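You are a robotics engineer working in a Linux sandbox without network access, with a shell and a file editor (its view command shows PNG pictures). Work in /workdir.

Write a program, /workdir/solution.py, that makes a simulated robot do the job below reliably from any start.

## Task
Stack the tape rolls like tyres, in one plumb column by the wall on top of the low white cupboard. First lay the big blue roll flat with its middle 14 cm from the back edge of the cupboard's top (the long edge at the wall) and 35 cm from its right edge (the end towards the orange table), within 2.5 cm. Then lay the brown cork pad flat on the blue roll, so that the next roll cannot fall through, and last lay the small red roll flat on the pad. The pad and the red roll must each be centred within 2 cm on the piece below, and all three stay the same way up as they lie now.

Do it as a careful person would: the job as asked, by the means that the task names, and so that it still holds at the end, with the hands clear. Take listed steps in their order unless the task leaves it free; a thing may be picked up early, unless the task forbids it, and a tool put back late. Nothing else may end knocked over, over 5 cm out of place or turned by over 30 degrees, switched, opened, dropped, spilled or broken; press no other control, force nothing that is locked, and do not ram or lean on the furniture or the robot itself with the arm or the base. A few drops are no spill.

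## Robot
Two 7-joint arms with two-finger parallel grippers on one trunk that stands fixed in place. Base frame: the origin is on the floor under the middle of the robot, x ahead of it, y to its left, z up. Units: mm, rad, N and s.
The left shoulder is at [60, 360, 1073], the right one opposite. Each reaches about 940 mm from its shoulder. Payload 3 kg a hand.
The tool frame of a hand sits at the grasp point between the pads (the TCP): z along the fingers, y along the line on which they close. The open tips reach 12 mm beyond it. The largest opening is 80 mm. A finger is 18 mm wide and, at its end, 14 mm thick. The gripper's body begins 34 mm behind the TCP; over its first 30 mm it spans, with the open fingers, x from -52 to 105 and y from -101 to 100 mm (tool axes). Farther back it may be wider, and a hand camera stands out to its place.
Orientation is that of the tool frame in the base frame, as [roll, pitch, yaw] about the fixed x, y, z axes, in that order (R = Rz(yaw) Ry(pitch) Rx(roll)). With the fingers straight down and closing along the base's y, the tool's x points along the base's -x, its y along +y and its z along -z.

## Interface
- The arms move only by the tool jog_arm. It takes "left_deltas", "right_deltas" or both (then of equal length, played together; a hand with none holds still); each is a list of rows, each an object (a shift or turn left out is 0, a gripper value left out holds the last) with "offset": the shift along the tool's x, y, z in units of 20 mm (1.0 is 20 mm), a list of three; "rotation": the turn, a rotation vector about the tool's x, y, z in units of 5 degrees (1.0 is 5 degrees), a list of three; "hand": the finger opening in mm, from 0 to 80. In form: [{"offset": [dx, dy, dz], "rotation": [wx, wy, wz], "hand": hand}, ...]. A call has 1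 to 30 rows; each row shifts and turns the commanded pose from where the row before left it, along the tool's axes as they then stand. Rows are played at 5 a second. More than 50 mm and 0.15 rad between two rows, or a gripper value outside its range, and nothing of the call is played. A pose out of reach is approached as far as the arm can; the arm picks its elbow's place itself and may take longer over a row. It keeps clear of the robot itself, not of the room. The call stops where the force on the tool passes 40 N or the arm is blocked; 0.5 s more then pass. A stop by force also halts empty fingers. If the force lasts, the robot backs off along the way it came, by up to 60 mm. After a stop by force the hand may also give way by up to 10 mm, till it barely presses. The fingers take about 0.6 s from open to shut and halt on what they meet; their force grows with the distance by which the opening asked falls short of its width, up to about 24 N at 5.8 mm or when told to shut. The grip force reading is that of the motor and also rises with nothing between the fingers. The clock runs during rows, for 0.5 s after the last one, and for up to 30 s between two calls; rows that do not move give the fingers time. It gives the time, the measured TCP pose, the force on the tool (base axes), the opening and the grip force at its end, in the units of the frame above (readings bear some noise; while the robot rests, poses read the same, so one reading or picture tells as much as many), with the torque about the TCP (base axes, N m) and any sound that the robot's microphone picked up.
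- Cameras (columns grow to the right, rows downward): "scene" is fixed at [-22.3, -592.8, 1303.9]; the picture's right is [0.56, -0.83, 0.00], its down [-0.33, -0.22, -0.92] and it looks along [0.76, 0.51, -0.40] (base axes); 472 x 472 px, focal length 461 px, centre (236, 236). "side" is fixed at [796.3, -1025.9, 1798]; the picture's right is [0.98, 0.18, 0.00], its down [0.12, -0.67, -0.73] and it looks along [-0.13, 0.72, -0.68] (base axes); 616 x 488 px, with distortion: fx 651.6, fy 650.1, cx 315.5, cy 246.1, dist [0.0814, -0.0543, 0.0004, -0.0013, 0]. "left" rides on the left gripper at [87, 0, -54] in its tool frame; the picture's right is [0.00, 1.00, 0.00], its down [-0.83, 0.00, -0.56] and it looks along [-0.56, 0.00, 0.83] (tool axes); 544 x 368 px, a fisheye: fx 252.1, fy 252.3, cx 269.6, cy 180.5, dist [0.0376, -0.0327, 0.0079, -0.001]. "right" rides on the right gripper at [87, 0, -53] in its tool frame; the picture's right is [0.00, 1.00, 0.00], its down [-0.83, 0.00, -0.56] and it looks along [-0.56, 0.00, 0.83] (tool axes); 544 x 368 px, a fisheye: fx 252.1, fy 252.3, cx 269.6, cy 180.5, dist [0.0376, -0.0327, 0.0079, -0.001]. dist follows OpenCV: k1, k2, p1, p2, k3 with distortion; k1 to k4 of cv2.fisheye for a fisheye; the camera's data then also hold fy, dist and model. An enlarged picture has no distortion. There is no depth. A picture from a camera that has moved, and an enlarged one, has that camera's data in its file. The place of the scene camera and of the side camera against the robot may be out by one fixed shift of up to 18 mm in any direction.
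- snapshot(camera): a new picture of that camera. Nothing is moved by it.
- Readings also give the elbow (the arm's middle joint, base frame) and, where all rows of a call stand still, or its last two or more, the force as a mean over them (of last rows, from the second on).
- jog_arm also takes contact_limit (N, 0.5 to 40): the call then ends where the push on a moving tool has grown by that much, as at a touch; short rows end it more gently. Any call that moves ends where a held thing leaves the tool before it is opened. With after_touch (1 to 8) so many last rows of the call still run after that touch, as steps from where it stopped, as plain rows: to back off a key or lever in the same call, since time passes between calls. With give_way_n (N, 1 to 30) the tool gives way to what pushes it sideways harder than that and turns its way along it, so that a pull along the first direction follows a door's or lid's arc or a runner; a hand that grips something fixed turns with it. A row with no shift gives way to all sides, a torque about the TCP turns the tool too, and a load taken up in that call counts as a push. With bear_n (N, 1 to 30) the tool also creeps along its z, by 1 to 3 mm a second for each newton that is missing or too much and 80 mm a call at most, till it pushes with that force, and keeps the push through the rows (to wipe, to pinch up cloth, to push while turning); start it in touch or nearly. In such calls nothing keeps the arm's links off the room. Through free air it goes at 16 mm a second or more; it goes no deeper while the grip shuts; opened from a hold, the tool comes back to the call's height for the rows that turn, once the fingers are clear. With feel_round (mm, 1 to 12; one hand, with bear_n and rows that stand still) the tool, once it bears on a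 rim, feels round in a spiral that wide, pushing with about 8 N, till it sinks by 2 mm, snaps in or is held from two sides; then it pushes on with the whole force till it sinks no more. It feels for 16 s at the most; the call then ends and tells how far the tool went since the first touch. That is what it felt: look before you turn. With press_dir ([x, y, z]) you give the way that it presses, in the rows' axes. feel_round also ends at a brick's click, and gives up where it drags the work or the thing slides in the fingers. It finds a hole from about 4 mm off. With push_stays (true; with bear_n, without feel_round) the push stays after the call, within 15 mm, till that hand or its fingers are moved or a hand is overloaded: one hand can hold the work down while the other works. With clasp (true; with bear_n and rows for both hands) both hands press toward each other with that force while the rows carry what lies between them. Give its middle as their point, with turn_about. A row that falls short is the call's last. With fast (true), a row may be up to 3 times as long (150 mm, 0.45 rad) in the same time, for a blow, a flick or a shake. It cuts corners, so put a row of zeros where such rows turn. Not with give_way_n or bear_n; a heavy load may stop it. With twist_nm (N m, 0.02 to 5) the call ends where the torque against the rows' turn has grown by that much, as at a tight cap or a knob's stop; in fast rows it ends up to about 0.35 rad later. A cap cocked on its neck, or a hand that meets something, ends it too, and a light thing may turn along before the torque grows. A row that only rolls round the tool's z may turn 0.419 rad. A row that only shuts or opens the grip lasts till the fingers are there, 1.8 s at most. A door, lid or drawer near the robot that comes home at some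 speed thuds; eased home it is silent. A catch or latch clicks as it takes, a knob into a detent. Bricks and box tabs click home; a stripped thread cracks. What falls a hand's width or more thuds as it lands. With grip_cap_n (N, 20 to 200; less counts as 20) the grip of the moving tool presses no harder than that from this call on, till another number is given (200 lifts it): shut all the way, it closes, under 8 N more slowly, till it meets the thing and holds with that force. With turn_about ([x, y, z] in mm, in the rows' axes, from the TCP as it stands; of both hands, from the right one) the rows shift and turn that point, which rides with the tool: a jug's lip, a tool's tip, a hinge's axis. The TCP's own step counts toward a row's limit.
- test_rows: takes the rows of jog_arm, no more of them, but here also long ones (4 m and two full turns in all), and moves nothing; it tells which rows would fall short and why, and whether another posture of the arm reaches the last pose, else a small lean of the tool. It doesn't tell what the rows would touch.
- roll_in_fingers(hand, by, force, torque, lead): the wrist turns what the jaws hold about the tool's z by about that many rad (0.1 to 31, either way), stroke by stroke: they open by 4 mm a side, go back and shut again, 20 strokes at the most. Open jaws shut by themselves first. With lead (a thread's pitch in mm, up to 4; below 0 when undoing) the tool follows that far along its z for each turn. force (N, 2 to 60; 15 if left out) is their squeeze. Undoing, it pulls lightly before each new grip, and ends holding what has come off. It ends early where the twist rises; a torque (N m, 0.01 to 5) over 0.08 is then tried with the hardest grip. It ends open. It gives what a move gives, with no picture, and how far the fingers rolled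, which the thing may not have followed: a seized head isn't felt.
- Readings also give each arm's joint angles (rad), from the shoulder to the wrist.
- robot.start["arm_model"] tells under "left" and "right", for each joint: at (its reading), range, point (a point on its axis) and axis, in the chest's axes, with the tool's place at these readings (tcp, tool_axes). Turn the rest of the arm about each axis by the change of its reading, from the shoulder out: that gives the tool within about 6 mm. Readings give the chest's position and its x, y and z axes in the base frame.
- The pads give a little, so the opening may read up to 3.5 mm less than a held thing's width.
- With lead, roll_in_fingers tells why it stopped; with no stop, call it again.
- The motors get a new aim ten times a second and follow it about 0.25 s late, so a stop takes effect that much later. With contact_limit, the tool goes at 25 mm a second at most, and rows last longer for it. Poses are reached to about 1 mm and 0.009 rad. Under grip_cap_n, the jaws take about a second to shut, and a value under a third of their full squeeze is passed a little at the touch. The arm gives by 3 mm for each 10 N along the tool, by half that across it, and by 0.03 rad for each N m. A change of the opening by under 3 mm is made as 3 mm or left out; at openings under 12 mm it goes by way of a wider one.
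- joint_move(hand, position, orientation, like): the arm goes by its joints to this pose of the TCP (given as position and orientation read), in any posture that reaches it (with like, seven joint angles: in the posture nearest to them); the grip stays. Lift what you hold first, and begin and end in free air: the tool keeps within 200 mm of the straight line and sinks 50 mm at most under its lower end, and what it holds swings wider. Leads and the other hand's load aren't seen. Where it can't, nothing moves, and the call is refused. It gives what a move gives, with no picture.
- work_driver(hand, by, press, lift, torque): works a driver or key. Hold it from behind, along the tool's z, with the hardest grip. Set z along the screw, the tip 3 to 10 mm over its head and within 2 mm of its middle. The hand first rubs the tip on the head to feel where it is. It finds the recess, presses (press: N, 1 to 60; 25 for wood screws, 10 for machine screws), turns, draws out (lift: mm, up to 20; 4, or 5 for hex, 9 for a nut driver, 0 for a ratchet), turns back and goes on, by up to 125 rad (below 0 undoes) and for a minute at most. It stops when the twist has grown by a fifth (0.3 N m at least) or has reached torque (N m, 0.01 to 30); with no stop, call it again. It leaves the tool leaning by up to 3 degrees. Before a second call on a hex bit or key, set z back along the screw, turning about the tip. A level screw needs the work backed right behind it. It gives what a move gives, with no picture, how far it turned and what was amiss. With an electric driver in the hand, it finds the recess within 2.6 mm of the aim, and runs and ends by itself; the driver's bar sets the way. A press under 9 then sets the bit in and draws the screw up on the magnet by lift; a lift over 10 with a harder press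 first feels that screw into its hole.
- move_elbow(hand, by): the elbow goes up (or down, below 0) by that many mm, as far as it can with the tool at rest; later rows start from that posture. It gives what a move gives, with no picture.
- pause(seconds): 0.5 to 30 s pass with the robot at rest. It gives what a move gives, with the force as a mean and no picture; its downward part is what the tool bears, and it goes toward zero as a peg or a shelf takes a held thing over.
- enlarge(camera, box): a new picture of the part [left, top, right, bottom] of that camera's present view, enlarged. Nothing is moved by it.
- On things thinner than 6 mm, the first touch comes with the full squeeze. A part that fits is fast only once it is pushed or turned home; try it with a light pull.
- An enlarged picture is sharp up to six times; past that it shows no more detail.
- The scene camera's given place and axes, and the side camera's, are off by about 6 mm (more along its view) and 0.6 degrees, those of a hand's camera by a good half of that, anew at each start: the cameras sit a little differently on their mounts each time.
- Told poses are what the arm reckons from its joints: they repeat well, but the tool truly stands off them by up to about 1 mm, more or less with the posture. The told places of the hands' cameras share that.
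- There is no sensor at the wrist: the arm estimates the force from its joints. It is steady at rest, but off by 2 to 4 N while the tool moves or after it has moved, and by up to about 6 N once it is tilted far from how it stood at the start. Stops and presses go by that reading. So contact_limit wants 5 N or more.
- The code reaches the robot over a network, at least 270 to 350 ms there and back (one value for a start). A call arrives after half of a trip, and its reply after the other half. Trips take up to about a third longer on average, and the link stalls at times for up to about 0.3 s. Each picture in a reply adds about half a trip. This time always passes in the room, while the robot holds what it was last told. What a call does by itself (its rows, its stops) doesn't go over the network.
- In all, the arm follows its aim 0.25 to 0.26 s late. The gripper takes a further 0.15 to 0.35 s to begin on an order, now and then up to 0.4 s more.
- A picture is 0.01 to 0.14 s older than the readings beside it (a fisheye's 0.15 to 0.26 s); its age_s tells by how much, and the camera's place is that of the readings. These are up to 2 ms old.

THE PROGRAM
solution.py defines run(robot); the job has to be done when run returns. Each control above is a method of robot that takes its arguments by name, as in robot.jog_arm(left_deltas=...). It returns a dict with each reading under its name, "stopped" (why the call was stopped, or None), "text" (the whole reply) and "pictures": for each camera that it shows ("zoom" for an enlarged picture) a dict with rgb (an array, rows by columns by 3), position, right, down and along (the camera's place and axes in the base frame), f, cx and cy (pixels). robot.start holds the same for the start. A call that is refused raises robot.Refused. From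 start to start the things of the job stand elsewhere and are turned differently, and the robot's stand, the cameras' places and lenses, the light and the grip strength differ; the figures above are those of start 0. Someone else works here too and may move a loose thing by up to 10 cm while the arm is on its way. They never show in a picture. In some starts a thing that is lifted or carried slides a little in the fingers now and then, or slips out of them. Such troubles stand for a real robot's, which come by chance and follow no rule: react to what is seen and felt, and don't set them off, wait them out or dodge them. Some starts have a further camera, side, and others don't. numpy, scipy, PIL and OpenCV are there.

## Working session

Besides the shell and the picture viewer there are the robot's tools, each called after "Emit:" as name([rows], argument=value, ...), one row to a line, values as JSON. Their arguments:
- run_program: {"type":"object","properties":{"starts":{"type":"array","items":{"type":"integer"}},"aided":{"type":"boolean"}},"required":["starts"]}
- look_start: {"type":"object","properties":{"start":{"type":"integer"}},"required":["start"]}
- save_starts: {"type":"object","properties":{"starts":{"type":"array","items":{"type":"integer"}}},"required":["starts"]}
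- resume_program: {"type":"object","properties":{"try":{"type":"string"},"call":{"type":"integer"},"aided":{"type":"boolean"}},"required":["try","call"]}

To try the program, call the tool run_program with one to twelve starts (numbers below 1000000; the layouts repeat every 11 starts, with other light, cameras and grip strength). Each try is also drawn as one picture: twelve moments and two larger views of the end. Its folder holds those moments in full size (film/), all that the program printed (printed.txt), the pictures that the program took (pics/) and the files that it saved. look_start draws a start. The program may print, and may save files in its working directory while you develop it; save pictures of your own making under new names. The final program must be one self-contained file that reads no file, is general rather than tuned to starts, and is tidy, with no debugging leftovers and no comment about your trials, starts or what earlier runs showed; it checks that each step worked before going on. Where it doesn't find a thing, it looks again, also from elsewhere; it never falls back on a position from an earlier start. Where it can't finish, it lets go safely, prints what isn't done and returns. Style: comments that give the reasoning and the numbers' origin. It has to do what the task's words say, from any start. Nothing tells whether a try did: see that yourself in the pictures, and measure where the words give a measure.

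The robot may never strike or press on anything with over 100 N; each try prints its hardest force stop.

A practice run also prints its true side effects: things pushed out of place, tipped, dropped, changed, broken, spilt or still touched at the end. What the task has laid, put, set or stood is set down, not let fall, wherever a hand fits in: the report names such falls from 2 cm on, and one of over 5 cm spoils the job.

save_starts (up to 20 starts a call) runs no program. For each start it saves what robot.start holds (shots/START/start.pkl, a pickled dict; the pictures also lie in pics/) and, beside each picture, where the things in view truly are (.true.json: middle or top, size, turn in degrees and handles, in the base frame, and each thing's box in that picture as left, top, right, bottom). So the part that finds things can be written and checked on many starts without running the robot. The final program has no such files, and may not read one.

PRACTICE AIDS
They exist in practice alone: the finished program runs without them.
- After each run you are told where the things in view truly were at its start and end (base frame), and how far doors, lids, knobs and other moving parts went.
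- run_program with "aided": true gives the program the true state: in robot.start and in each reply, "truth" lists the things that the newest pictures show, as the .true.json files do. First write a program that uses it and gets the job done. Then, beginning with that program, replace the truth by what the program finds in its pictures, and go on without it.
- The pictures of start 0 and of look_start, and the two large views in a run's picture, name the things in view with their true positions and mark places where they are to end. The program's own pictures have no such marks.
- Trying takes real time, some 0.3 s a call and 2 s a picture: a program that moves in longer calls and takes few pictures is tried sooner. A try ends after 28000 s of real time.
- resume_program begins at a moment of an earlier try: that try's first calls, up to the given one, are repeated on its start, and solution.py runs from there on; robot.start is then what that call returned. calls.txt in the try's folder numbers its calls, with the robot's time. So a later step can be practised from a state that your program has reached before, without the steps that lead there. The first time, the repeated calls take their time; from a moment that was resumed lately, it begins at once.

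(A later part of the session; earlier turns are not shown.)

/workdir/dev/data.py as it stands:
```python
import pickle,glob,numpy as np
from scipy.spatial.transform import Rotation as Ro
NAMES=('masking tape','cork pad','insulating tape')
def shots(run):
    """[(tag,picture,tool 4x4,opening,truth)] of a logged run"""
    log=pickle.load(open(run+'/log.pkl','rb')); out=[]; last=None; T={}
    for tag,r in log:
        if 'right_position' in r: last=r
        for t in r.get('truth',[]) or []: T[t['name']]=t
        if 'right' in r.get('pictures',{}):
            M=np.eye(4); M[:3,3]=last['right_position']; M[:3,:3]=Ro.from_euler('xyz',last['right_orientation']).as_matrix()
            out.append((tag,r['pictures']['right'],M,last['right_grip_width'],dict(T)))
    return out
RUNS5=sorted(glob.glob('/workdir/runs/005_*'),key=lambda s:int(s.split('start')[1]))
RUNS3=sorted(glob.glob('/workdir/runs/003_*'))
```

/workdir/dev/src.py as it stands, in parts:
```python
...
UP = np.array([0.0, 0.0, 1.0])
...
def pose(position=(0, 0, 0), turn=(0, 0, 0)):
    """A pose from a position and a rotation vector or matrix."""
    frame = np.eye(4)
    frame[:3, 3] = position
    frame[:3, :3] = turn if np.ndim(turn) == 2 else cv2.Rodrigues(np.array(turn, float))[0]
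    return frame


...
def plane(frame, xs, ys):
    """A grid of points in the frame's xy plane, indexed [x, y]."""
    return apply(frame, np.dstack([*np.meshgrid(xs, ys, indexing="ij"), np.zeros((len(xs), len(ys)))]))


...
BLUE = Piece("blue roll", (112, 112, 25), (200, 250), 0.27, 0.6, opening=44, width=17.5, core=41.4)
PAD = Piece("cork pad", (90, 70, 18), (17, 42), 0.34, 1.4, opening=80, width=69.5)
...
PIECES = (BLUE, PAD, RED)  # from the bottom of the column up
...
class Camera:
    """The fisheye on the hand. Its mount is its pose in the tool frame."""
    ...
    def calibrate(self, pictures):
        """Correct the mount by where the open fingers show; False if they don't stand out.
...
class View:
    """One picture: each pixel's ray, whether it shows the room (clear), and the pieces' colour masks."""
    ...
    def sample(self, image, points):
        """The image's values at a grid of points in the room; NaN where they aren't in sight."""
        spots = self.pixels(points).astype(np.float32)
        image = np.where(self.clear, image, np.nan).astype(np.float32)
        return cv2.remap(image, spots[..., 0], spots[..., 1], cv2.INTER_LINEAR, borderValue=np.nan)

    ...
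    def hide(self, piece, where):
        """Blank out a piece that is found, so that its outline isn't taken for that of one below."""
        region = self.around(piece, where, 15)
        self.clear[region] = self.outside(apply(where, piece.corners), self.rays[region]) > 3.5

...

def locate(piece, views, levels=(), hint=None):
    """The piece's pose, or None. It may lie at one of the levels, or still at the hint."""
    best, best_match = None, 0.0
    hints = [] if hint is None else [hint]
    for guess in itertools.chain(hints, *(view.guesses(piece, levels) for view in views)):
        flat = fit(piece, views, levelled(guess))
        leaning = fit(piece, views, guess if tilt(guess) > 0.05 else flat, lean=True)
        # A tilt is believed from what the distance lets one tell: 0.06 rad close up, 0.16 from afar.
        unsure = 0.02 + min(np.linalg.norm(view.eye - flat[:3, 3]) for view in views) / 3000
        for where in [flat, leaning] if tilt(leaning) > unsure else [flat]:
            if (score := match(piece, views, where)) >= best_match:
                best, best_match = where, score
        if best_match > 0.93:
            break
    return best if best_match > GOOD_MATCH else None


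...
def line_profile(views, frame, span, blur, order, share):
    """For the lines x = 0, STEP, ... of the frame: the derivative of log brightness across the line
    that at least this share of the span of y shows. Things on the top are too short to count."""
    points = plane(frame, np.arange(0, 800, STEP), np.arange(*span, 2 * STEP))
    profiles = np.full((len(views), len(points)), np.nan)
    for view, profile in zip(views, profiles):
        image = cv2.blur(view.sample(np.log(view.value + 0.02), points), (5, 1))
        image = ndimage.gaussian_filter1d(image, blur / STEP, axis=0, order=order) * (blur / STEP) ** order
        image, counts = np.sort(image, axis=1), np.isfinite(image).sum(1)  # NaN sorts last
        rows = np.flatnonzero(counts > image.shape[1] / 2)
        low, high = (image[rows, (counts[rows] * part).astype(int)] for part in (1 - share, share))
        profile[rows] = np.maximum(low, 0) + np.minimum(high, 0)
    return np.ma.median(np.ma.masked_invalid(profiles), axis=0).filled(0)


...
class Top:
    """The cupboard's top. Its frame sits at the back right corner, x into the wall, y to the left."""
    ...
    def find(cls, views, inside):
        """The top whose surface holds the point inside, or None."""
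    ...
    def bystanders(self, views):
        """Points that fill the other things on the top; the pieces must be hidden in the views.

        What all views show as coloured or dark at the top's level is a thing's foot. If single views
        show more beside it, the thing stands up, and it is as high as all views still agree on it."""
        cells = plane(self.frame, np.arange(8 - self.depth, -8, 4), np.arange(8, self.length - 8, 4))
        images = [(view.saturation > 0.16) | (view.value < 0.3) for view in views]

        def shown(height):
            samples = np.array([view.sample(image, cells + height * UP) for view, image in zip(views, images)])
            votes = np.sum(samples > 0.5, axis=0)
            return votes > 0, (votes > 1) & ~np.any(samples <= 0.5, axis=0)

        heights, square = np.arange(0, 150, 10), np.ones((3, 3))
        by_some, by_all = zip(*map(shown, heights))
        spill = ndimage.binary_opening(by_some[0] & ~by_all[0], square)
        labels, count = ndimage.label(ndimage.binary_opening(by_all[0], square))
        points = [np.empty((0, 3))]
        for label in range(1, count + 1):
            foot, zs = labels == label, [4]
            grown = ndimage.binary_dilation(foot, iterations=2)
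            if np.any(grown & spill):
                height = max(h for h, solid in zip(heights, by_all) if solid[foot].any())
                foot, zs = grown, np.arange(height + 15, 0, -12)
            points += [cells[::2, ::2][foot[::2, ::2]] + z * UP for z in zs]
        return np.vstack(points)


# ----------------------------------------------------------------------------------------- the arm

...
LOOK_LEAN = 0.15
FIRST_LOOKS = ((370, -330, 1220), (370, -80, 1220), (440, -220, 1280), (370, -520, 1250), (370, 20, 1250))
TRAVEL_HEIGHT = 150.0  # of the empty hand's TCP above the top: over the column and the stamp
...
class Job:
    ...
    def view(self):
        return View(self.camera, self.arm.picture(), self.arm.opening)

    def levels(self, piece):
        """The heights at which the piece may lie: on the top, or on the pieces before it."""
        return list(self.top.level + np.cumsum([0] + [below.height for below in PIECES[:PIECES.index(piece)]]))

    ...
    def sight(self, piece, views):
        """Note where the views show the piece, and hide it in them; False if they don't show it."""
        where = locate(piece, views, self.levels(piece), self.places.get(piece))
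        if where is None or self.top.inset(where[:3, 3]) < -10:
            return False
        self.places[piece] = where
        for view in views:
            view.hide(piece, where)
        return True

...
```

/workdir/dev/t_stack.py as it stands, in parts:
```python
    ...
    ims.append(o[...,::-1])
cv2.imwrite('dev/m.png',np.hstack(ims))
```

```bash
        f = getattr(s._r, n)
        def g(**k):
            r = f(**k); _LOG.append((n, r))
            if n == 'test_rows':
                if 'every row is in reach' not in r['text']: _say('      test_rows:', r['text'][:200].replace('\n', ' '))
            elif 'right_position' in r:
                extra = [l for l in r['text'].split('\n') if not l.startswith(('clock', 'left_', 'right_', 'chest'))]
                _say('     ', len(_LOG) - 1, n, len(k.get('right_deltas', [])), 't', r['clock'], r['right_position'], 'F', r['right_ft_force'], 'w', r['right_grip_width'], 'q3', r['right_joint angles'][2], 'STOP ' + r['stopped'] if r['stopped'] else '', ' '.join(extra)[:160])
            else: _say('     ', len(_LOG) - 1, n)
            return r
        return g
def _p(w): return None if w is None else f'{w[:3, 3]} h{np.degrees(np.arctan2(w[1, 0], w[0, 0])):.0f} t{np.degrees(tilt(w)):.0f}'
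def _h(w): return f'{w[:3, 3]} h{np.degrees(np.arctan2(-w[1, 0], -w[0, 0])):.0f} lean{np.degrees(np.pi - tilt(w)):.0f}'
def _wrap(cls, name, fmt):
    f = getattr(cls, name)
    def g(s, *a, **k):
        t = _tm.process_time(); r = f(s, *a, **k); _say(f'  {name} [{_tm.process_time() - t:.1f}s]', fmt(s, a, r)); return r
    setattr(cls, name, g)
_wrap(Job, 'sight', lambda s, a, r: f'{a[0].name} {r} {_p(s.places.get(a[0]))}')
_wrap(Job, 'see_held', lambda s, a, r: f'{a[0].name} {r} {_p(s.places.get(a[0]))} grip {s.held and s.held[1][:3, 3]}')
_wrap(Job, 'plan', lambda s, a, r: r and f'{_h(r[0])} -> {_p(r[1])}')
_wrap(Job, 'route', lambda s, a, r: [tuple(int(v) for v in t[:3, 3]) for t in r[::3]])
_wrap(Job, 'next_step', lambda s, a, r: f'===== {r[0].name} -> {r[1]}')
_wrap(Job, 'centre', lambda s, a, r: r)
_wrap(Job, 'find_top', lambda s, a, r: f'{_p(s.top.frame)} {s.top.depth} {s.top.length} goal {s.target(BLUE)}')
def _bys(s, a, r):
    t = r[r[:, 2] > s.level + 6]
    return f'{len(r)} pts; tall {t.min(0) if len(t) else None} {t.max(0) if len(t) else None}'
_wrap(Top, 'bystanders', _bys)
_locate = locate
def locate(piece, views, *a):
    r = _locate(piece, views, *a)
    if r is None or match(piece, views, r) < 0.93: _say('    locate', piece.name, r is not None and round(match(piece, views, r), 2))
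    return r
_run = run
def run(robot):
    try: _run(_Rec(robot))
    except Exception: _say(_tb.format_exc()); print(_tb.format_exc()[-600:])
    finally:
        _pk.dump(_LOG, open('log.pkl', 'wb')); open('trace.txt', 'w').write('\n'.join(_TXT) + '\n')
        print('steps:', [l.split('=====')[1].split(' ->')[0].split()[0] for l in _TXT if '=====' in l])
EOF
cat > dev/build.sh <<'EOF'
#!/bin/sh
cd /workdir; cat dev/src.py dev/tail.py $@ > solution.py
EOF
chmod +x dev/build.sh
cat > dev/t_off.py <<'EOF'
import sys,time; sys.path.insert(0,'dev')
from data import *
from src import *
np.set_printoptions(precision=1,suppress=True,linewidth=220,sign=' ')
def err(pc,W,t):
    if W is None: return 'none'
    e=W[:3,3]-t['centre']
    y=(np.degrees(np.arctan2(W[1,0],W[0,0]))-t['yaw']+90)%180-90
    return f"{e}"+(f" y{y:.0f}" if pc is PAD else '')+f" t{np.degrees(tilt(W)):.1f}"
ims=[]
for run in RUNS5:
    S=shots(run); cam=Camera(S[0][1],S[0][2]); ok=cam.calibrate([s[1] for s in S[1:3]]); T=S[4][4]
    V=[View(cam,s[1],s[3]) for s in S[1:5]]; t0=time.time()
    B=locate(BLUE,V[:2]); level=BLUE.foot(B); F=[B]+[locate(p,V[:2],[level]) for p in (PAD,RED)]
    mid=np.mean([w[:2,3] for w in F if w is not None],0); t1=time.time()
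    top=Top.find(V[:2],(*mid,level)); t2=time.time(); g=np.array(T['cupboard top']['top'])+[58,-50,0]
    line=f"{run[-7:]} {ok} {[w is not None for w in F]} {top and top.point(140,350)-g}"
    for pc,n in zip(PIECES[::-1],NAMES[::-1]):
        W=locate(pc,V[2:],[level,level+25,level+43][:PIECES.index(pc)+1]); line+=' | '+err(pc,W,T[n])
        for v in V[2:]: v.hide(pc,W)
    t3=time.time(); top=Top.find(V,(*mid,level)); P=top.bystanders(V[2:]); t4=time.time()
    st=np.array(T['rubber stamp']['centre']); tall=P[P[:,2]>level+6]
    print(line,'\n     ',top.point(140,350)-g,top.depth,top.length,np.degrees(top.frame[1,0]).round(1),len(P),'tall',tall.min(0)-st if len(tall) else None,tall.max(0)-st if len(tall) else None,np.diff([t0,t1,t2,t3,t4]))
S=shots(RUNS3[0]); cam=Camera(S[0][1],S[0][2]); ok=cam.calibrate([s[1] for s in S[:3]])
for hint in (0,1):
  V=[View(cam,s[1],s[3]) for s in S[-2:]]; T=S[-1][4]
  for pc,n in zip(PIECES[::-1],NAMES[::-1]):
    W=locate(pc,V,[800,825,843][:PIECES.index(pc)+1],pose(np.array(T[n]['centre'])+[3,-3,2],np.radians(T[n]['yaw'])*UP) if hint else None); print(n,err(pc,W,T[n]),W is not None and match(pc,V,W))
    if W is not None:
        for v in V: v.hide(pc,W)
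print(hand_pose((0,0,0),0.3,0.15)[:3,:3]-Ro.from_euler('z',.3).as_matrix()@Ro.from_euler('y',.15).as_matrix()@np.diag([-1,1,-1]))
EOF
python dev/t_off.py
```

```text
_start5 True [True, True, True] [ 2.9  0.1  0.4] | [ 0.8  0.4 -0.2] t0.0 | [ 1.2 -0.3 -0.8] y-0 t0.0 | [ 1.1  0.2  0.2] t0.0 
      [ 2.9  0.1  0.4] 420.0 800.0 0.0 5935 tall [-303.1  -39.9  -27.6] [  32.9  704.1   86.4] [ 0.3  0.2  0.3  0.4]
start22 True [True, True, True] None | [-1.7 -1.   1.1] t0.0 | [-2.3 -0.4  1.7] y0 t0.0 | [-2.4 -0.3  0.8] t0.0 
      [-3.1 -3.6 -3.5] 396.0 800.0 -0.5 937 tall [-15.7 -44.2 -33.5] [ 24.8  28.1  62.5] [ 0.3  0.2  0.3  0.4]
start23 True [True, True, True] [-0.3 -1.8 -0.6] | [ 1.1 -0.3 -2.4] t0.0 | [ 0.5  0.5 -2.6] y-0 t0.0 | [-0.1 -0.8 -1.5] t0.0 
      [ 1.6  0.4 -0.6] 398.0 802.0 0.0 959 tall [-18.4 -39.6 -30.6] [ 29.6  32.4  65.4] [ 0.2  0.2  0.2  0.4]
start24 True [True, True, True] [-1.9 -2.9  0.1] | [-0.9 -1.6 -0.3] t0.0 | [-0.7 -1.2 -2.3] y0 t0.0 | [-0.8 -0.8  0.8] t0.0 
      [-2.9 -2.   0.1] 394.0 796.0 -0.5 920 tall [-13.5 -42.5 -29.9] [ 26.9  29.7  66.1] [ 0.2  0.2  0.3  0.4]
start25 True [True, True, True] [ 6.5 -0.4 -1. ] | [ 2.  -0.5 -0.5] t0.0 | [ 1.9 -0.7 -0.8] y-0 t0.0 | [ 2.  -1.2 -1.7] t0.0 
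      [ 6.5 -2.4 -1. ] 400.0 804.0 -0.5 920 tall [-10.1 -42.9 -31. ] [ 30.3  29.3  65. ] [ 0.3  0.3  0.3  0.5]
start26 True [True, True, True] [ 1.8  0.1 -0.7] | [ 0.7 -0.3 -1. ] t0.0 | [ 0.8 -0.8 -0.9] y-1 t0.0 | [ 0.5 -0.4  0.9] t0.0 
      [ 3.8  0.1 -0.7] 400.0 800.0 0.0 925 tall [-10.2 -39.9 -30.7] [ 29.8  32.1  65.3] [ 0.3  0.2  0.2  0.4]
start27 True [True, True, True] [ 2.3 -1.3 -0.8] | [ 0.6  1.  -0. ] t0.0 | [ 0.   0.7 -0.1] y-0 t0.0 | [ 0.1 -0.2 -0.1] t0.0 
      [ 2.3 -1.3 -0.8] 420.0 804.0 0.0 6111 tall [-303.7  -41.3  -30.8] [  32.3  710.7   85.2] [ 0.3  0.2  0.4  0.5]
start28 True [True, True, True] [-4.1 -1.6 -2.3] | [-2.8 -0.5  0.4] t0.0 | [-2.7 -0.5 -1.7] y-0 t0.0 | [-2.4 -0.5 -0.9] t0.0 
      [-2.8 -0.3 -2.3] 396.0 800.0 0.0 939 tall [-20.8 -40.3 -32.3] [ 27.2  31.7  63.7] [ 0.3  0.2  0.5  0.5]
start29 True [True, True, True] [ 1.2 -1.8 -0.6] | [-1.2 -0.1 -0.5] t0.0 | [-1.5 -1.   0.3] y-0 t0.0 | [-1.5 -1.1  0.2] t0.0 
      [ 1.2 -1.8 -0.6] 398.0 802.0 0.0 5899 tall [-290.8  -41.8  -30.6] [  29.2  710.2   85.4] [ 0.3  0.2  0.6  0.5]
start30 True [True, True, True] [ 6.  -1.9 -0.4] | [ 1.8 -1.5  0.2] t0.0 | [ 2.  -1.7  0.8] y-0 t0.0 | [ 1.8 -1.2  1. ] t0.0 
      [ 6.9 -0.9 -0.4] 402.0 800.0 0.5 954 tall [-14.9 -40.6 -30.4] [ 33.5  31.5  65.6] [ 0.3  0.2  0.2  0.4]
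start31 True [True, True, True] [ 5.1  0.6 -3.7] | [-0.3 -0.2  1.3] t0.0 | [ 0.   0.2 -0.3] y0 t0.0 | [ 1.3 -0.4 -1.5] t0.0 
      [ 3.9 -0.3 -3.7] 422.0 806.0 0.0 913 tall [ -8.1 -40.3 -33.7] [ 31.9  31.7  62.3] [ 0.3  0.2  0.4  0.5]
start32 True [True, True, True] [ 3.8  2.3 -0.2] | [ 1.2  0.2  1.2] t0.0 | [ 1.5  0.3 -0.5] y-0 t0.0 | [ 1.4  0.7  0.1] t0.0 
      [ 3.4  0.1 -0.2] 396.0 802.0 -0.5 940 tall [ -9.3 -40.5 -30.2] [ 31.2  31.8  65.8] [ 0.3  0.2  0.3  0.4]
insulating tape [-0.8  2.4  1.7] t0.0 0.9791666666666666
cork pad [-0.6  3.4 -0.5] y1 t0.0 0.9754901960784313
masking tape none False
insulating tape [-0.8  2.4  1.7] t0.0 0.9791666666666666
cork pad [-0.7  3.3 -0.4] y1 t0.0 0.9754901960784313
masking tape [-0.6  2.8  0.3] t0.0 0.9775784753363229
[[ 0.  0.  0.]
 [ 0. -0.  0.]
 [-0.  0.  0.]]
```

```bash
cd /workdir && cat > dev/t_by.py <<'EOF'
import sys,time; sys.path.insert(0,'dev')
from data import *
from src import *
import src
np.set_printoptions(precision=3,suppress=True,linewidth=220,sign=' ')
fe=src.free_edge
def fe2(views,frame,span):
    s=np.abs(line_profile(views, frame, span, 2.5, 1, 0.72)); r=fe(views,frame,span)
    k=int(r/2) if r==r else len(s)
    print('    edge',r,'peak',s[k:k+1],'before',s[:max(k-14,1)].max().round(4),'max',s.max().round(3)); return r
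src.free_edge=fe2
ims=[]
for run in [RUNS5[i] for i in (0,1,3,8,9,10)]:
    S=shots(run); cam=Camera(S[0][1],S[0][2]); ok=cam.calibrate([s[1] for s in S[1:3]]); T=S[4][4]
    V=[View(cam,s[1],s[3]) for s in S[1:5]]
    mid=np.mean([T[n]['centre'][:2] for n in NAMES],0); print(run)
    Top.find(V[:2],(*mid,800)); print()
    for pc,n in zip(PIECES[::-1],NAMES[::-1]):
        W=locate(pc,V[2:],[800])
        for v in V[2:]: v.hide(pc,W)
    top=Top.find(V,(*mid,800))
    cells=plane(top.frame,np.arange(8-top.depth,-8,4),np.arange(8,top.length-8,4))
    A=[v.sample((v.saturation>.16)|(v.value<.3),cells) for v in V[2:]]
    im=np.dstack([np.nan_to_num(A[0],nan=.3),np.nan_to_num(A[1],nan=.3),np.nan_to_num(A[1],nan=.3)])[::-1,::-1]
    ims.append(cv2.resize((im*255).astype(np.uint8),(800,400),interpolation=cv2.INTER_NEAREST))
cv2.imwrite('dev/m.png',np.vstack([np.hstack(ims[i:i+2]) for i in (0,2,4)]))
EOF
python dev/t_by.py
```

```text
/workdir/runs/005_start5
    edge 386.0 peak [ 0.06] before 0.0009 max 0.06
    edge 416.0 peak [ 0.12] before 0.0021 max 0.12
    edge 208.0 peak [ 0.135] before 0.0033 max 0.135

    edge 386.0 peak [ 0.059] before 0.001 max 0.059
    edge 416.0 peak [ 0.12] before 0.0015 max 0.12
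    edge 208.0 peak [ 0.143] before 0.0034 max 0.143
/workdir/runs/005_start22
    edge nan peak [] before 0.0017 max 0.002
    edge nan peak [] before 0.0035 max 0.003

    edge 460.0 peak [ 0.05] before 0.0008 max 0.05
    edge 338.0 peak [ 0.114] before 0.006 max 0.114
    edge 108.0 peak [ 0.076] before 0.0011 max 0.076
/workdir/runs/005_start24
    edge 566.0 peak [ 0.08] before 0.0116 max 0.08
    edge 232.0 peak [ 0.152] before 0.0022 max 0.152
    edge 140.0 peak [ 0.045] before 0.0006 max 0.049

    edge 566.0 peak [ 0.056] before 0.0025 max 0.056
    edge 230.0 peak [ 0.137] before 0.0023 max 0.137
    edge 138.0 peak [ 0.053] before 0.0008 max 0.056
/workdir/runs/005_start29
    edge 368.0 peak [ 0.069] before 0.0008 max 0.069
    edge 432.0 peak [ 0.141] before 0.002 max 0.141
    edge 154.0 peak [ 0.075] before 0.0004 max 0.133

    edge 368.0 peak [ 0.067] before 0.0007 max 0.067
    edge 432.0 peak [ 0.141] before 0.0024 max 0.141
    edge 152.0 peak [ 0.075] before 0.0004 max 0.134
/workdir/runs/005_start30
    edge 584.0 peak [ 0.064] before 0.0008 max 0.064
    edge 216.0 peak [ 0.092] before 0.0019 max 0.092
    edge 146.0 peak [ 0.069] before 0.0002 max 0.12

    edge 582.0 peak [ 0.066] before 0.0006 max 0.066
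    edge 216.0 peak [ 0.103] before 0.0028 max 0.103
    edge 146.0 peak [ 0.062] before 0.0003 max 0.102
/workdir/runs/005_start31
    edge 590.0 peak [ 0.068] before 0.0017 max 0.068
    edge 212.0 peak [ 0.046] before 0.0017 max 0.046
    edge 160.0 peak [ 0.141] before 0.0006 max 0.141

    edge 592.0 peak [ 0.065] before 0.0013 max 0.065
    edge 210.0 peak [ 0.064] before 0.0011 max 0.064
    edge 160.0 peak [ 0.113] before 0.0008 max 0.113
```

View /workdir/dev/m.png

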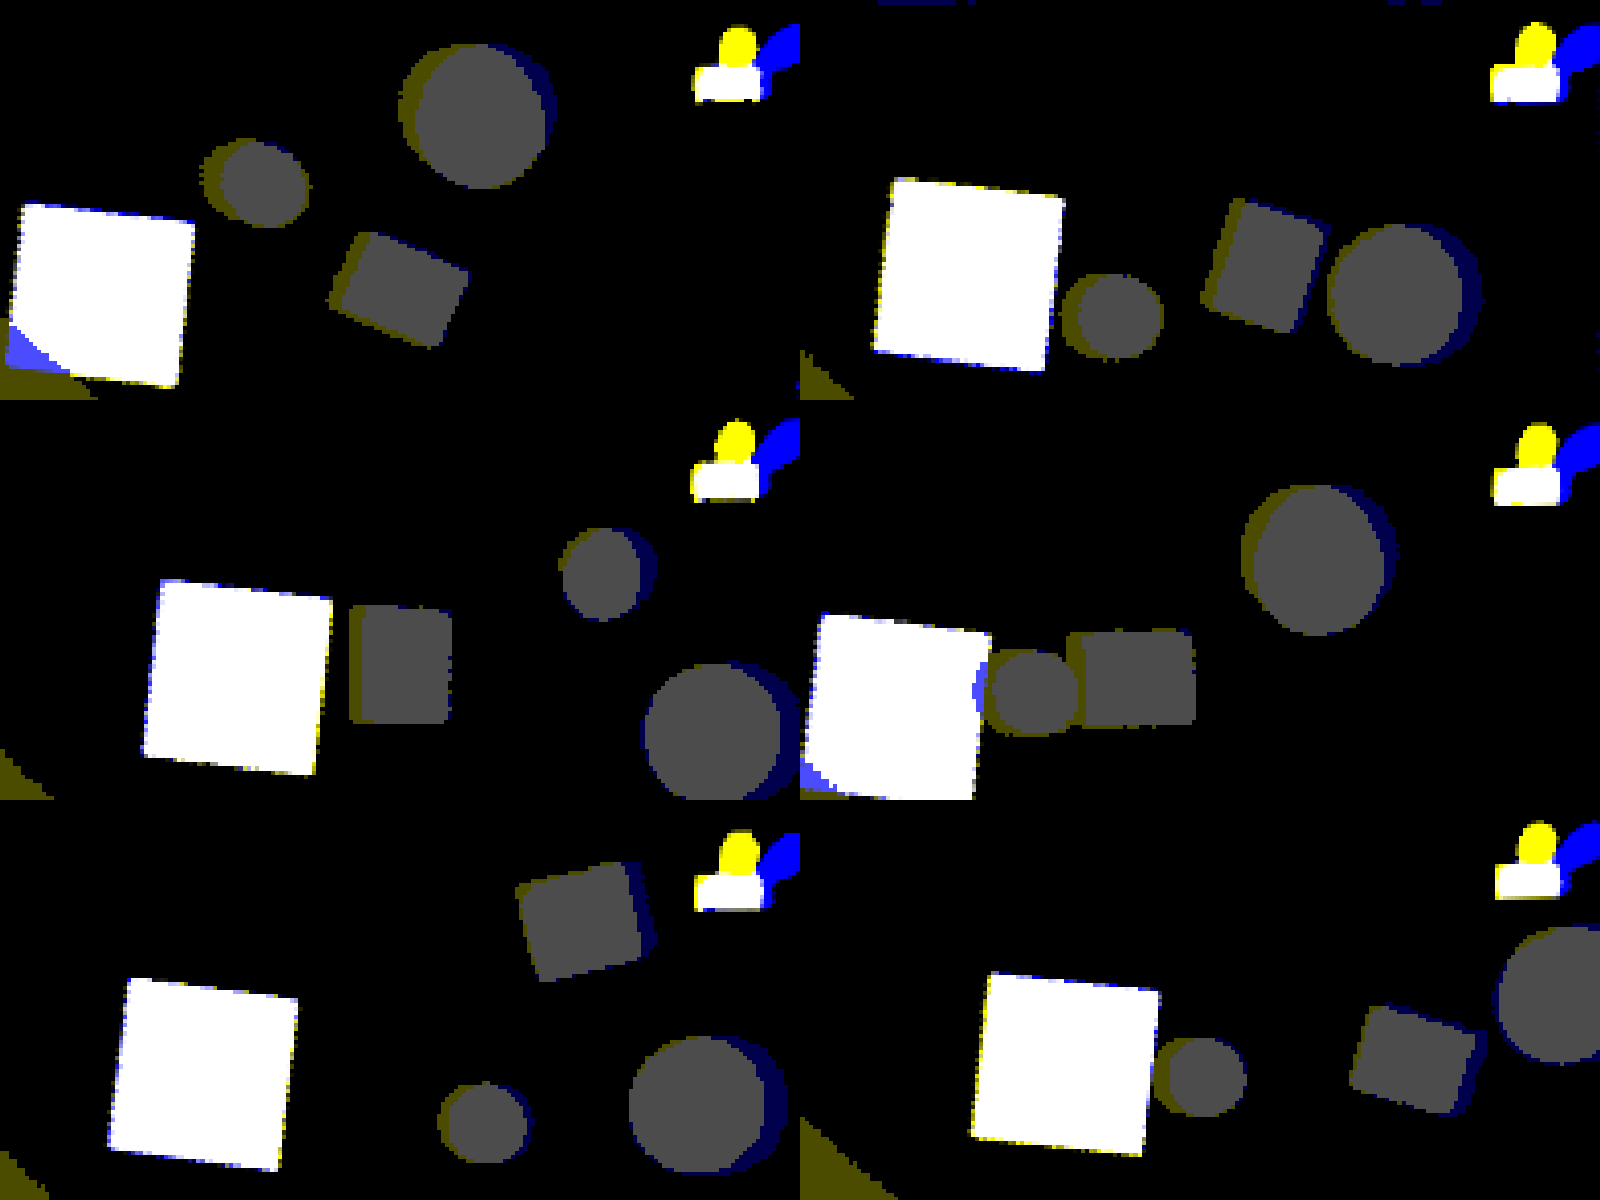

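```bash
cd /workdir && python - <<'EOF'
s=open('dev/src.py').read()
a=s.index('        images = [(view.saturation > 0.16)'); b=s.index('# ----------------------------------------------------------------------------------------- the arm')
s=s[:a]+'''        images = [np.where(view.value < 0.3, 1, view.saturation) for view in views]

        def votes(height):
            """Where all views show a thing, and where they disagree; pale plywood has a saturation of 0.2."""
            samples = np.array([view.sample(image, cells + height * UP) for view, image in zip(views, images)])
            thing, bare = np.sum(samples > 0.15, axis=0), np.any(samples < 0.1, axis=0)
            return (thing > 1) & ~bare, (thing > 0) & bare

        heights, square = np.arange(0, 150, 10), np.ones((3, 3))
        solid, disputed = zip(*map(votes, heights))
        spill = ndimage.binary_opening(disputed[0], square)
        labels, count = ndimage.label(ndimage.binary_opening(solid[0], square))
        points = [np.empty((0, 3))]
        for label in range(1, count + 1):
            foot, zs = labels == label, [4]
            grown = ndimage.binary_dilation(foot, square, iterations=3)  # a tall thing gets 12 mm to spare
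            if np.sum(grown & spill) > 0.05 * foot.sum():
                height = max(h for h, layer in zip(heights, solid) if layer[foot].any())
                foot, zs = grown, np.arange(height + 10, 0, -12)
            points += [cells[::2, ::2][foot[::2, ::2]] + z * UP for z in zs]
        return np.vstack(points)


'''+s[b:]
s=s.replace("(440, -220, 1280)","(470, -200, 1260)").replace("counts > image.shape[1] / 2","counts > 0.4 * image.shape[1]")
s=s.replace('''def locate(piece, views, levels=(), hint=None):
    """The piece's pose, or None. It may lie at one of the levels, or still at the hint."""
    best, best_match = None, 0.0
    hints = [] if hint is None else [hint]
''','''def locate(piece, views, levels=(), hints=()):
    """The piece's pose, or None. It may lie at one of the levels, or near one of the hinted poses."""
    best, best_match = None, 0.0
''')
s=s.replace('''        where = locate(piece, views, self.levels(piece), self.places.get(piece))
''','''        hints = [self.places[piece]] if piece in self.places else []
        if piece is BLUE and PAD in self.places:  # under the pad it shows only as separate arcs
            hints.append(pose((*self.places[PAD][:2, 3], self.top.level + BLUE.half[2])))
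        where = locate(piece, views, self.levels(piece), hints)
''')
open('dev/src.py','w').write(s)
t=open('dev/t_off.py').read().replace("pose(np.array(T[n]['centre'])+[3,-3,2],np.radians(T[n]['yaw'])*UP) if hint else None","[pose(np.array(T[n]['centre'])+[3,-3,2],np.radians(T[n]['yaw'])*UP)] if hint else []")
open('dev/t_off.py','w').write(t)
EOF
python dev/t_off.py | grep -E "tall|None"; dev/build.sh
```

```text
      [ 2.9  0.1  0.4] 420.0 800.0 0.0 1111 tall [-15.1 -39.9 -22.6] [ 32.9  40.1  61.4] [ 0.3  0.2  0.3  0.4]
start22 True [True, True, True] None | [-1.7 -1.   1.1] t0.0 | [-2.3 -0.4  1.7] y0 t0.0 | [-2.4 -0.3  0.8] t0.0 
      [-3.1 -3.6 -3.5] 396.0 800.0 -0.5 1201 tall [-23.8 -44.3 -26.5] [ 32.8  36.2  57.5] [ 0.3  0.2  0.3  0.4]
      [ 1.6  0.4 -0.6] 398.0 802.0 0.0 1250 tall [-18.4 -47.6 -23.6] [ 37.6  40.4  60.4] [ 0.2  0.2  0.2  0.4]
      [-2.9 -2.   0.1] 394.0 796.0 -0.5 1203 tall [-21.6 -42.7 -22.9] [ 35.   37.8  61.1] [ 0.2  0.2  0.3  0.4]
      [ 6.5 -2.4 -1. ] 400.0 804.0 -0.5 1195 tall [-18.2 -43.  -24. ] [ 38.4  37.4  60. ] [ 0.3  0.2  0.3  0.4]
      [ 3.8  0.1 -0.7] 400.0 800.0 0.0 1209 tall [-18.2 -47.9 -23.7] [ 37.8  32.1  60.3] [ 0.3  0.2  0.2  0.4]
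      [ 2.3 -1.3 -0.8] 420.0 804.0 0.0 1117 tall [-15.7 -41.3 -23.8] [ 32.3  38.7  60.2] [ 0.3  0.2  0.4  0.4]
      [-2.8 -0.3 -2.3] 396.0 800.0 0.0 1121 tall [-20.8 -40.3 -25.3] [ 27.2  39.7  58.7] [ 0.3  0.2  0.5  0.4]
      [ 1.2 -1.8 -0.6] 398.0 802.0 0.0 1111 tall [-18.8 -41.8 -23.6] [ 29.2  38.2  60.4] [ 0.3  0.2  0.6  0.4]
      [ 6.9 -0.9 -0.4] 402.0 800.0 0.5 1139 tall [-15.1 -48.8 -23.4] [ 33.6  31.6  60.6] [ 0.3  0.2  0.2  0.4]
      [ 3.9 -2.3 -3.7] 422.0 808.0 0.0 1113 tall [-16.1 -42.3 -26.7] [ 39.9  29.7  57.3] [ 0.3  0.2  0.4  0.4]
      [ 3.4  0.1 -0.2] 396.0 802.0 -0.5 1188 tall [-17.3 -40.6 -23.2] [ 39.2  39.9  60.8] [ 0.3  0.2  0.3  0.4]
```

Emit:
run_program(starts=[33,41])

```text
start 33: the program ran to its end; ended at 120 s after 67 calls; force stops 0; side effects: none; picture: runs/006_start33/film.png
truly, at the start (base frame, mm): masking tape middle [651.0, -256.0, 812.0], turned 92.0 degrees; cupboard top top [748.0, -60.0, 800.0], turned -90.0 degrees; cork pad middle [679.0, -129.0, 809.0], turned 161.0 degrees; insulating tape middle [634.0, 15.0, 809.0], turned -59.0 degrees; square plywood template middle [675.0, 164.0, 802.0], turned -97.0 degrees; rubber stamp middle [848.0, -380.0, 839.0], turned -90.0 degrees
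truly, at the end (base frame, mm): masking tape middle [804.0, -111.0, 812.0], turned 93.0 degrees; cupboard top top [748.0, -60.0, 800.0], turned -90.0 degrees; cork pad middle [804.0, -111.0, 834.0], turned 161.0 degrees; insulating tape middle [805.0, -111.0, 852.0], turned -59.0 degrees; rubber stamp middle [848.0, -380.0, 839.0], turned -90.0 degrees; top left parts cabinet drawer middle [851.0, -644.0, 1008.0], slid to 0.0 (shut 0.0, open 125.0); second left parts cabinet drawer middle [851.0, -644.0, 935.0], slid to 0.0 (shut 0.0, open 125.0)
truly, parts that move: top left parts cabinet drawer slides from 0 (shut) to 125 (open) mm: 0 at the start, 0 to 0 on the way, 0 at the end; second left parts cabinet drawer slides from 0 (shut) to 125 (open) mm: 0 at the start, 0 to 0 on the way, 0 at the end; third left parts cabinet drawer slides from 0 (shut) to 125 (open) mm: 0 at the start, 0 to 0 on the way, 0 at the end; bottom left parts cabinet drawer slides from 0 (shut) to 125 (open) mm: 0 at the start, 0 to 0 on the way, 0 at the end; right cupboard door turns from 0 (shut) to 108 (open) degrees: 0 at the start, 0 to 0 on the way, 0 at the end; left cupboard door turns from 0 (shut) to 108 (open) degrees: 0 at the start, 0 to 0 on the way, 0 at the end
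Done: the blue roll, the cork pad and the red roll stand in one column.
steps: ['blue', 'cork', 'red']

start 41: the program ran to its end; ended at 117 s after 67 calls; force stops 0; side effects: none; picture: runs/006_start41/film.png
truly, at the start (base frame, mm): masking tape middle [346.0, -351.0, 812.0], turned -88.0 degrees; cupboard top top [448.0, -60.0, 800.0], turned -90.0 degrees; cork pad middle [519.0, -239.0, 809.0], turned -76.0 degrees; insulating tape middle [328.0, -148.0, 809.0], turned -131.0 degrees; top left parts cabinet drawer middle [551.0, -644.0, 1008.0], slid to 0.0 (shut 0.0, open 125.0); second left parts cabinet drawer middle [551.0, -644.0, 935.0], slid to 0.0 (shut 0.0, open 125.0); top second parts cabinet drawer middle [551.0, -741.0, 1008.0], slid to 0.0 (shut 0.0, open 125.0); third left parts cabinet drawer middle [551.0, -644.0, 862.0], slid to 0.0 (shut 0.0, open 125.0); second second parts cabinet drawer middle [551.0, -741.0, 935.0], slid to 0.0 (shut 0.0, open 125.0); rubber stamp middle [548.0, -380.0, 839.0], turned -90.0 degrees; third second parts cabinet drawer middle [551.0, -741.0, 862.0], slid to 0.0 (shut 0.0, open 125.0); square plywood template middle [375.0, 130.0, 802.0], turned -97.0 degrees; bottom left parts cabinet drawer middle [551.0, -644.0, 789.0], slid to 0.0 (shut 0.0, open 125.0); top third parts cabinet drawer middle [551.0, -838.0, 1008.0], slid to 0.0 (shut 0.0, open 125.0); blue paper square middle [360.0, -690.0, 760.0], its own corners [[283.0, -598.0, 760.0], [268.0, -767.0, 761.0], [437.0, -782.0, 761.0], [452.0, -613.0, 760.0]], 100% lying open; second third parts cabinet drawer middle [551.0, -838.0, 935.0], slid to 0.0 (shut 0.0, open 125.0)
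truly, at the end (base frame, mm): masking tape middle [512.0, -110.0, 812.0], turned -65.0 degrees; cupboard top top [448.0, -60.0, 800.0], turned -90.0 degrees; cork pad middle [512.0, -110.0, 834.0], turned -30.0 degrees; insulating tape middle [512.0, -110.0, 852.0], turned -131.0 degrees; rubber stamp middle [548.0, -380.0, 839.0], turned -90.0 degrees; top left parts cabinet drawer middle [551.0, -644.0, 1008.0], slid to 0.0 (shut 0.0, open 125.0); second left parts cabinet drawer middle [551.0, -644.0, 935.0], slid to 0.0 (shut 0.0, open 125.0)
truly, parts that move: top left parts cabinet drawer slides from 0 (shut) to 125 (open) mm: 0 at the start, 0 to 0 on the way, 0 at the end; second left parts cabinet drawer slides from 0 (shut) to 125 (open) mm: 0 at the start, 0 to 0 on the way, 0 at the end; top second parts cabinet drawer slides from 0 (shut) to 125 (open) mm: 0 at the start, 0 to 0 on the way, 0 at the end; third left parts cabinet drawer slides from 0 (shut) to 125 (open) mm: 0 at the start, 0 to 0 on the way, 0 at the end; second second parts cabinet drawer slides from 0 (shut) to 125 (open) mm: 0 at the start, 0 to 0 on the way, 0 at the end; third second parts cabinet drawer slides from 0 (shut) to 125 (open) mm: 0 at the start, 0 to 0 on the way, 0 at the end; bottom left parts cabinet drawer slides from 0 (shut) to 125 (open) mm: 0 at the start, 0 to 0 on the way, 0 at the end; top third parts cabinet drawer slides from 0 (shut) to 125 (open) mm: 0 at the start, 0 to 0 on the way, 0 at the end
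Done: the blue roll, the cork pad and the red roll stand in one column.
steps: ['blue', 'cork', 'red']
```

```bash
cd /workdir; ls runs/006_start41; cut -c1-230 runs/006_start41/trace.txt | head -75
```

```text
calls.txt
film
film.png
log.pkl
pics
printed.txt
solution.py
trace.txt
      1 joint_move 0 t 1.9 [411.2, -509.8, 1078.1] F [0.2, -0.9, 0.1] w 79.9 q3 -0.026  
      2 jog_arm 2 t 3.1 [410.9, -510.1, 1078.2] F [0.2, -0.6, -0.4] w 79.9 q3 -0.028  right joints allow a turn about the tool's z of: [3.491, -4.189]
      3 jog_arm 6 t 5.3 [370.2, -329.8, 1220.0] F [-0.7, -0.1, -0.2] w 79.9 q3 0.213  right joints allow a turn about the tool's z of: [3.316, -5.061]
      4 snapshot
      5 jog_arm 7 t 8.0 [370.5, -80.1, 1220.2] F [0.4, -1.6, 1.3] w 79.9 q3 0.656  right joints allow a turn about the tool's z of: [2.443, -4.363]
      6 snapshot
      7 jog_arm 3 t 10.5 [381.0, -29.1, 1148.6] F [0.0, -2.7, -1.3] w 79.9 q3 0.799  right joints allow a turn about the tool's z of: [2.269, -4.363]
      8 joint_move 0 t 13.0 [380.5, -29.5, 1148.2] F [-0.5, -0.2, 0.3] w 79.9 q3 0.005  
      9 snapshot
      10 jog_arm 8 t 15.9 [380.6, -309.4, 1148.7] F [0.2, -1.7, 0.1] w 79.9 q3 -0.295  right joints allow a turn about the tool's z of: [3.142, -4.887]
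      11 snapshot
  sight [0.1s] red roll True [ 328.5 -147.7  808.4] h-0 t0
  sight [0.1s] cork pad True [ 519.8 -238.4  808.5] h104 t0
  sight [0.2s] blue roll True [ 346.9 -351.2  810.5] h0 t0
  bystanders [0.0s] 1265 pts; tall [ 530.5 -427.1  814.5] [ 586.5 -339.1  898.5]
  find_top [1.5s] [ 650.5 -459.1  798.9] h0 t0 400.0 802.0 goal [ 510.5 -109.1  811.4]
  next_step [0.0s] ===== blue roll -> [ 510.5 -109.1  811.4]
  plan [0.4s] [ 370.5 -310.3  815. ] h-30 lean0 -> [ 510.5 -109.1  811.4] h23 t0
      13 jog_arm 10 t 20.7 [370.9, -310.6, 850.9] F [0.9, -0.8, 0.1] w 79.9 q3 -0.258  right joints allow a turn about the tool's z of: [1.396, -4.887]
      14 snapshot
    locate blue roll 0.91
  sight [0.2s] blue roll True [ 346.  -350.2  811.2] h0 t0
  plan [0.4s] [ 369.6 -309.3  815.7] h-30 lean0 -> [ 510.5 -109.1  811.4] h23 t0
      16 jog_arm 2 t 23.8 [370.8, -310.7, 849.9] F [0.8, -1.3, -0.5] w 44.0 q3 -0.258  right joints allow a turn about the tool's z of: [1.396, -4.887]
      17 jog_arm 2 t 25.1 [369.3, -309.6, 841.1] F [-0.8, -2.2, 0.1] w 44.0 q3 -0.258  right joints allow a turn about the tool's z of: [1.396, -4.887]
      18 jog_arm 17 t 29.3 [369.3, -309.7, 815.4] F [-0.6, -0.4, 1.2] w 44.0 q3 -0.26  right joints allow a turn about the tool's z of: [1.396, -4.189]
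      19 jog_arm 2 t 30.9 [369.3, -309.8, 815.5] F [-0.6, 0.0, 1.4] w 18.5 q3 -0.262  right joints allow a turn about the tool's z of: [1.396, -4.189]
      20 snapshot
  see_held [0.0s] blue roll True [ 346.7 -349.9  811.6] h0 t0 grip [23.  40.6  4.1]
  route [0.2s] [(369, -309, 835), (372, -266, 835), (375, -223, 835), (396, -188, 839), (426, -156, 847), (456, -125, 847), (486, -93, 847), (515, -62, 835)]
      21 jog_arm 23 t 37.0 [515.9, -62.8, 835.6] F [0.2, -2.2, -0.8] w 18.5 q3 -0.084  right joints allow a turn about the tool's z of: [2.094, -5.061]
      22 snapshot
  see_held [0.0s] blue roll True [ 510.1 -108.8  831. ] h23 t0 grip [23.2 40.2  4.6]
      23 jog_arm 1 t 38.7 [516.4, -63.8, 834.7] F [1.0, -0.6, -0.7] w 18.5 q3 -0.079  right joints allow a turn about the tool's z of: [2.094, -5.061]
  centre [0.1s] True
      24 jog_arm 18 t 42.8 [516.4, -63.3, 815.2] F [0.2, -1.5, 2.1] w 18.5 q3 -0.077 STOP stopped in row 17 (right hand): the force on the tool changed by as much as was asked; the commanded pose now lies on the row's line, as far
      25 jog_arm 2 t 44.4 [516.4, -63.3, 815.2] F [0.5, -1.2, 2.3] w 43.7 q3 -0.077  right joints allow a turn about the tool's z of: [2.094, -5.061]
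      26 jog_arm 4 t 46.0 [515.4, -63.3, 845.4] F [-0.8, -0.3, -0.6] w 43.7 q3 -0.084  right joints allow a turn about the tool's z of: [2.094, -5.061]
      27 jog_arm 12 t 49.2 [378.0, -30.0, 1148.2] F [0.4, -2.1, -0.9] w 43.7 q3 0.023  right joints allow a turn about the tool's z of: [1.396, -4.538]
      28 jog_arm 2 t 50.8 [378.2, -29.6, 1148.1] F [0.4, -2.2, -1.1] w 79.5 q3 0.021  right joints allow a turn about the tool's z of: [1.396, -4.538]
      29 snapshot
      30 jog_arm 8 t 53.7 [379.2, -309.9, 1147.6] F [0.7, -0.7, 1.1] w 79.5 q3 -0.307  right joints allow a turn about the tool's z of: [3.142, -4.887]
      31 snapshot
  sight [0.1s] red roll True [ 328.7 -147.7  808.9] h-0 t0
  sight [0.0s] cork pad True [ 519.6 -238.2  809.2] h104 t0
  sight [0.1s] blue roll True [ 511.8 -109.5  812.4] h23 t0
  bystanders [0.0s] 1271 pts; tall [ 530.5 -427.1  814.9] [ 586.5 -339.1  898.9]
  next_step [0.0s] ===== cork pad -> [ 511.8 -109.5  832.9]
  plan [0.2s] [ 519.6 -238.2  817.2] h-76 lean0 -> [ 511.8 -109.5  832.9] h150 t0
      33 jog_arm 18 t 59.4 [519.7, -238.4, 845.0] F [-1.6, -1.6, 0.4] w 79.5 q3 -0.101  right joints allow a turn about the tool's z of: [1.222, -5.934]
      34 snapshot
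  sight [0.0s] cork pad True [ 519.5 -236.7  808.5] h104 t0
  plan [0.2s] [ 519.5 -236.7  816.5] h-76 lean0 -> [ 511.8 -109.5  832.9] h150 t0
      36 jog_arm 2 t 61.7 [519.8, -236.1, 834.6] F [0.8, 0.3, 1.5] w 79.5 q3 -0.096  right joints allow a turn about the tool's z of: [1.222, -5.934]
      37 jog_arm 12 t 64.9 [519.9, -236.8, 816.3] F [-0.7, -1.6, 1.5] w 79.5 q3 -0.12  right joints allow a turn about the tool's z of: [1.222, -5.934]
      38 jog_arm 2 t 66.5 [519.9, -236.8, 816.4] F [-0.2, -1.0, 0.1] w 69.2 q3 -0.119  right joints allow a turn about the tool's z of: [1.222, -5.934]
      39 snapshot
  see_held [0.0s] cork pad True [ 520.9 -235.8  808.5] h104 t0 grip [-0.5  1.6  8. ]
  route [0.2s] [(519, -236, 855), (516, -199, 855), (514, -161, 855), (512, -123, 855)]
      40 jog_arm 14 t 70.9 [511.1, -111.5, 856.5] F [-0.5, -1.5, -0.2] w 69.2 q3 0.044  right joints allow a turn about the tool's z of: [1.745, -5.411]
      41 snapshot
  see_held [0.0s] cork pad True [ 511.8 -111.1  848.3] h150 t0 grip [0.3 0.2 7.6]
      42 jog_arm 1 t 72.5 [510.1, -108.8, 856.3] F [-0.3, -0.2, 1.7] w 69.2 q3 0.044  right joints allow a turn about the tool's z of: [1.745, -5.411]
  centre [0.1s] True
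      43 jog_arm 30 t 76.0 [510.6, -108.4, 841.5] F [-1.2, -1.4, 0.3] w 69.2 q3 0.042 STOP stopped in row 14 (right hand): the force on the tool changed by as much as was asked; the commanded pose now lies on the row's line, as fa
      44 jog_arm 2 t 77.7 [510.6, -108.4, 841.5] F [-1.4, -1.5, 0.1] w 79.9 q3 0.042  right joints allow a turn about the tool's z of: [1.745, -5.411]
      45 jog_arm 4 t 79.3 [510.5, -109.0, 871.6] F [0.8, -1.7, -1.1] w 79.9 q3 0.045  right joints allow a turn about the tool's z of: [1.047, -5.411]
      46 jog_arm 12 t 82.5 [380.6, -29.3, 1148.8] F [-1.0, -1.7, 0.4] w 79.9 q3 0.161  right joints allow a turn about the tool's z of: [1.396, -4.363]
      47 snapshot
      48 jog_arm 8 t 85.5 [380.3, -310.2, 1148.5] F [-0.7, -0.2, 1.4] w 79.9 q3 -0.185  right joints allow a turn about the tool's z of: [3.142, -4.887]
      49 snapshot
  sight [0.1s] red roll True [ 328.8 -147.7  808.9] h0 t0
  sight [0.0s] cork pad True [ 512.8 -109.3  833.7] h150 t0
  sight [0.1s] blue roll True [ 512.4 -109.5  811.5] h23 t0
  bystanders [0.0s] 1273 pts; tall [ 530.5 -427.1  814.9] [ 586.5 -339.1  898.9]
```

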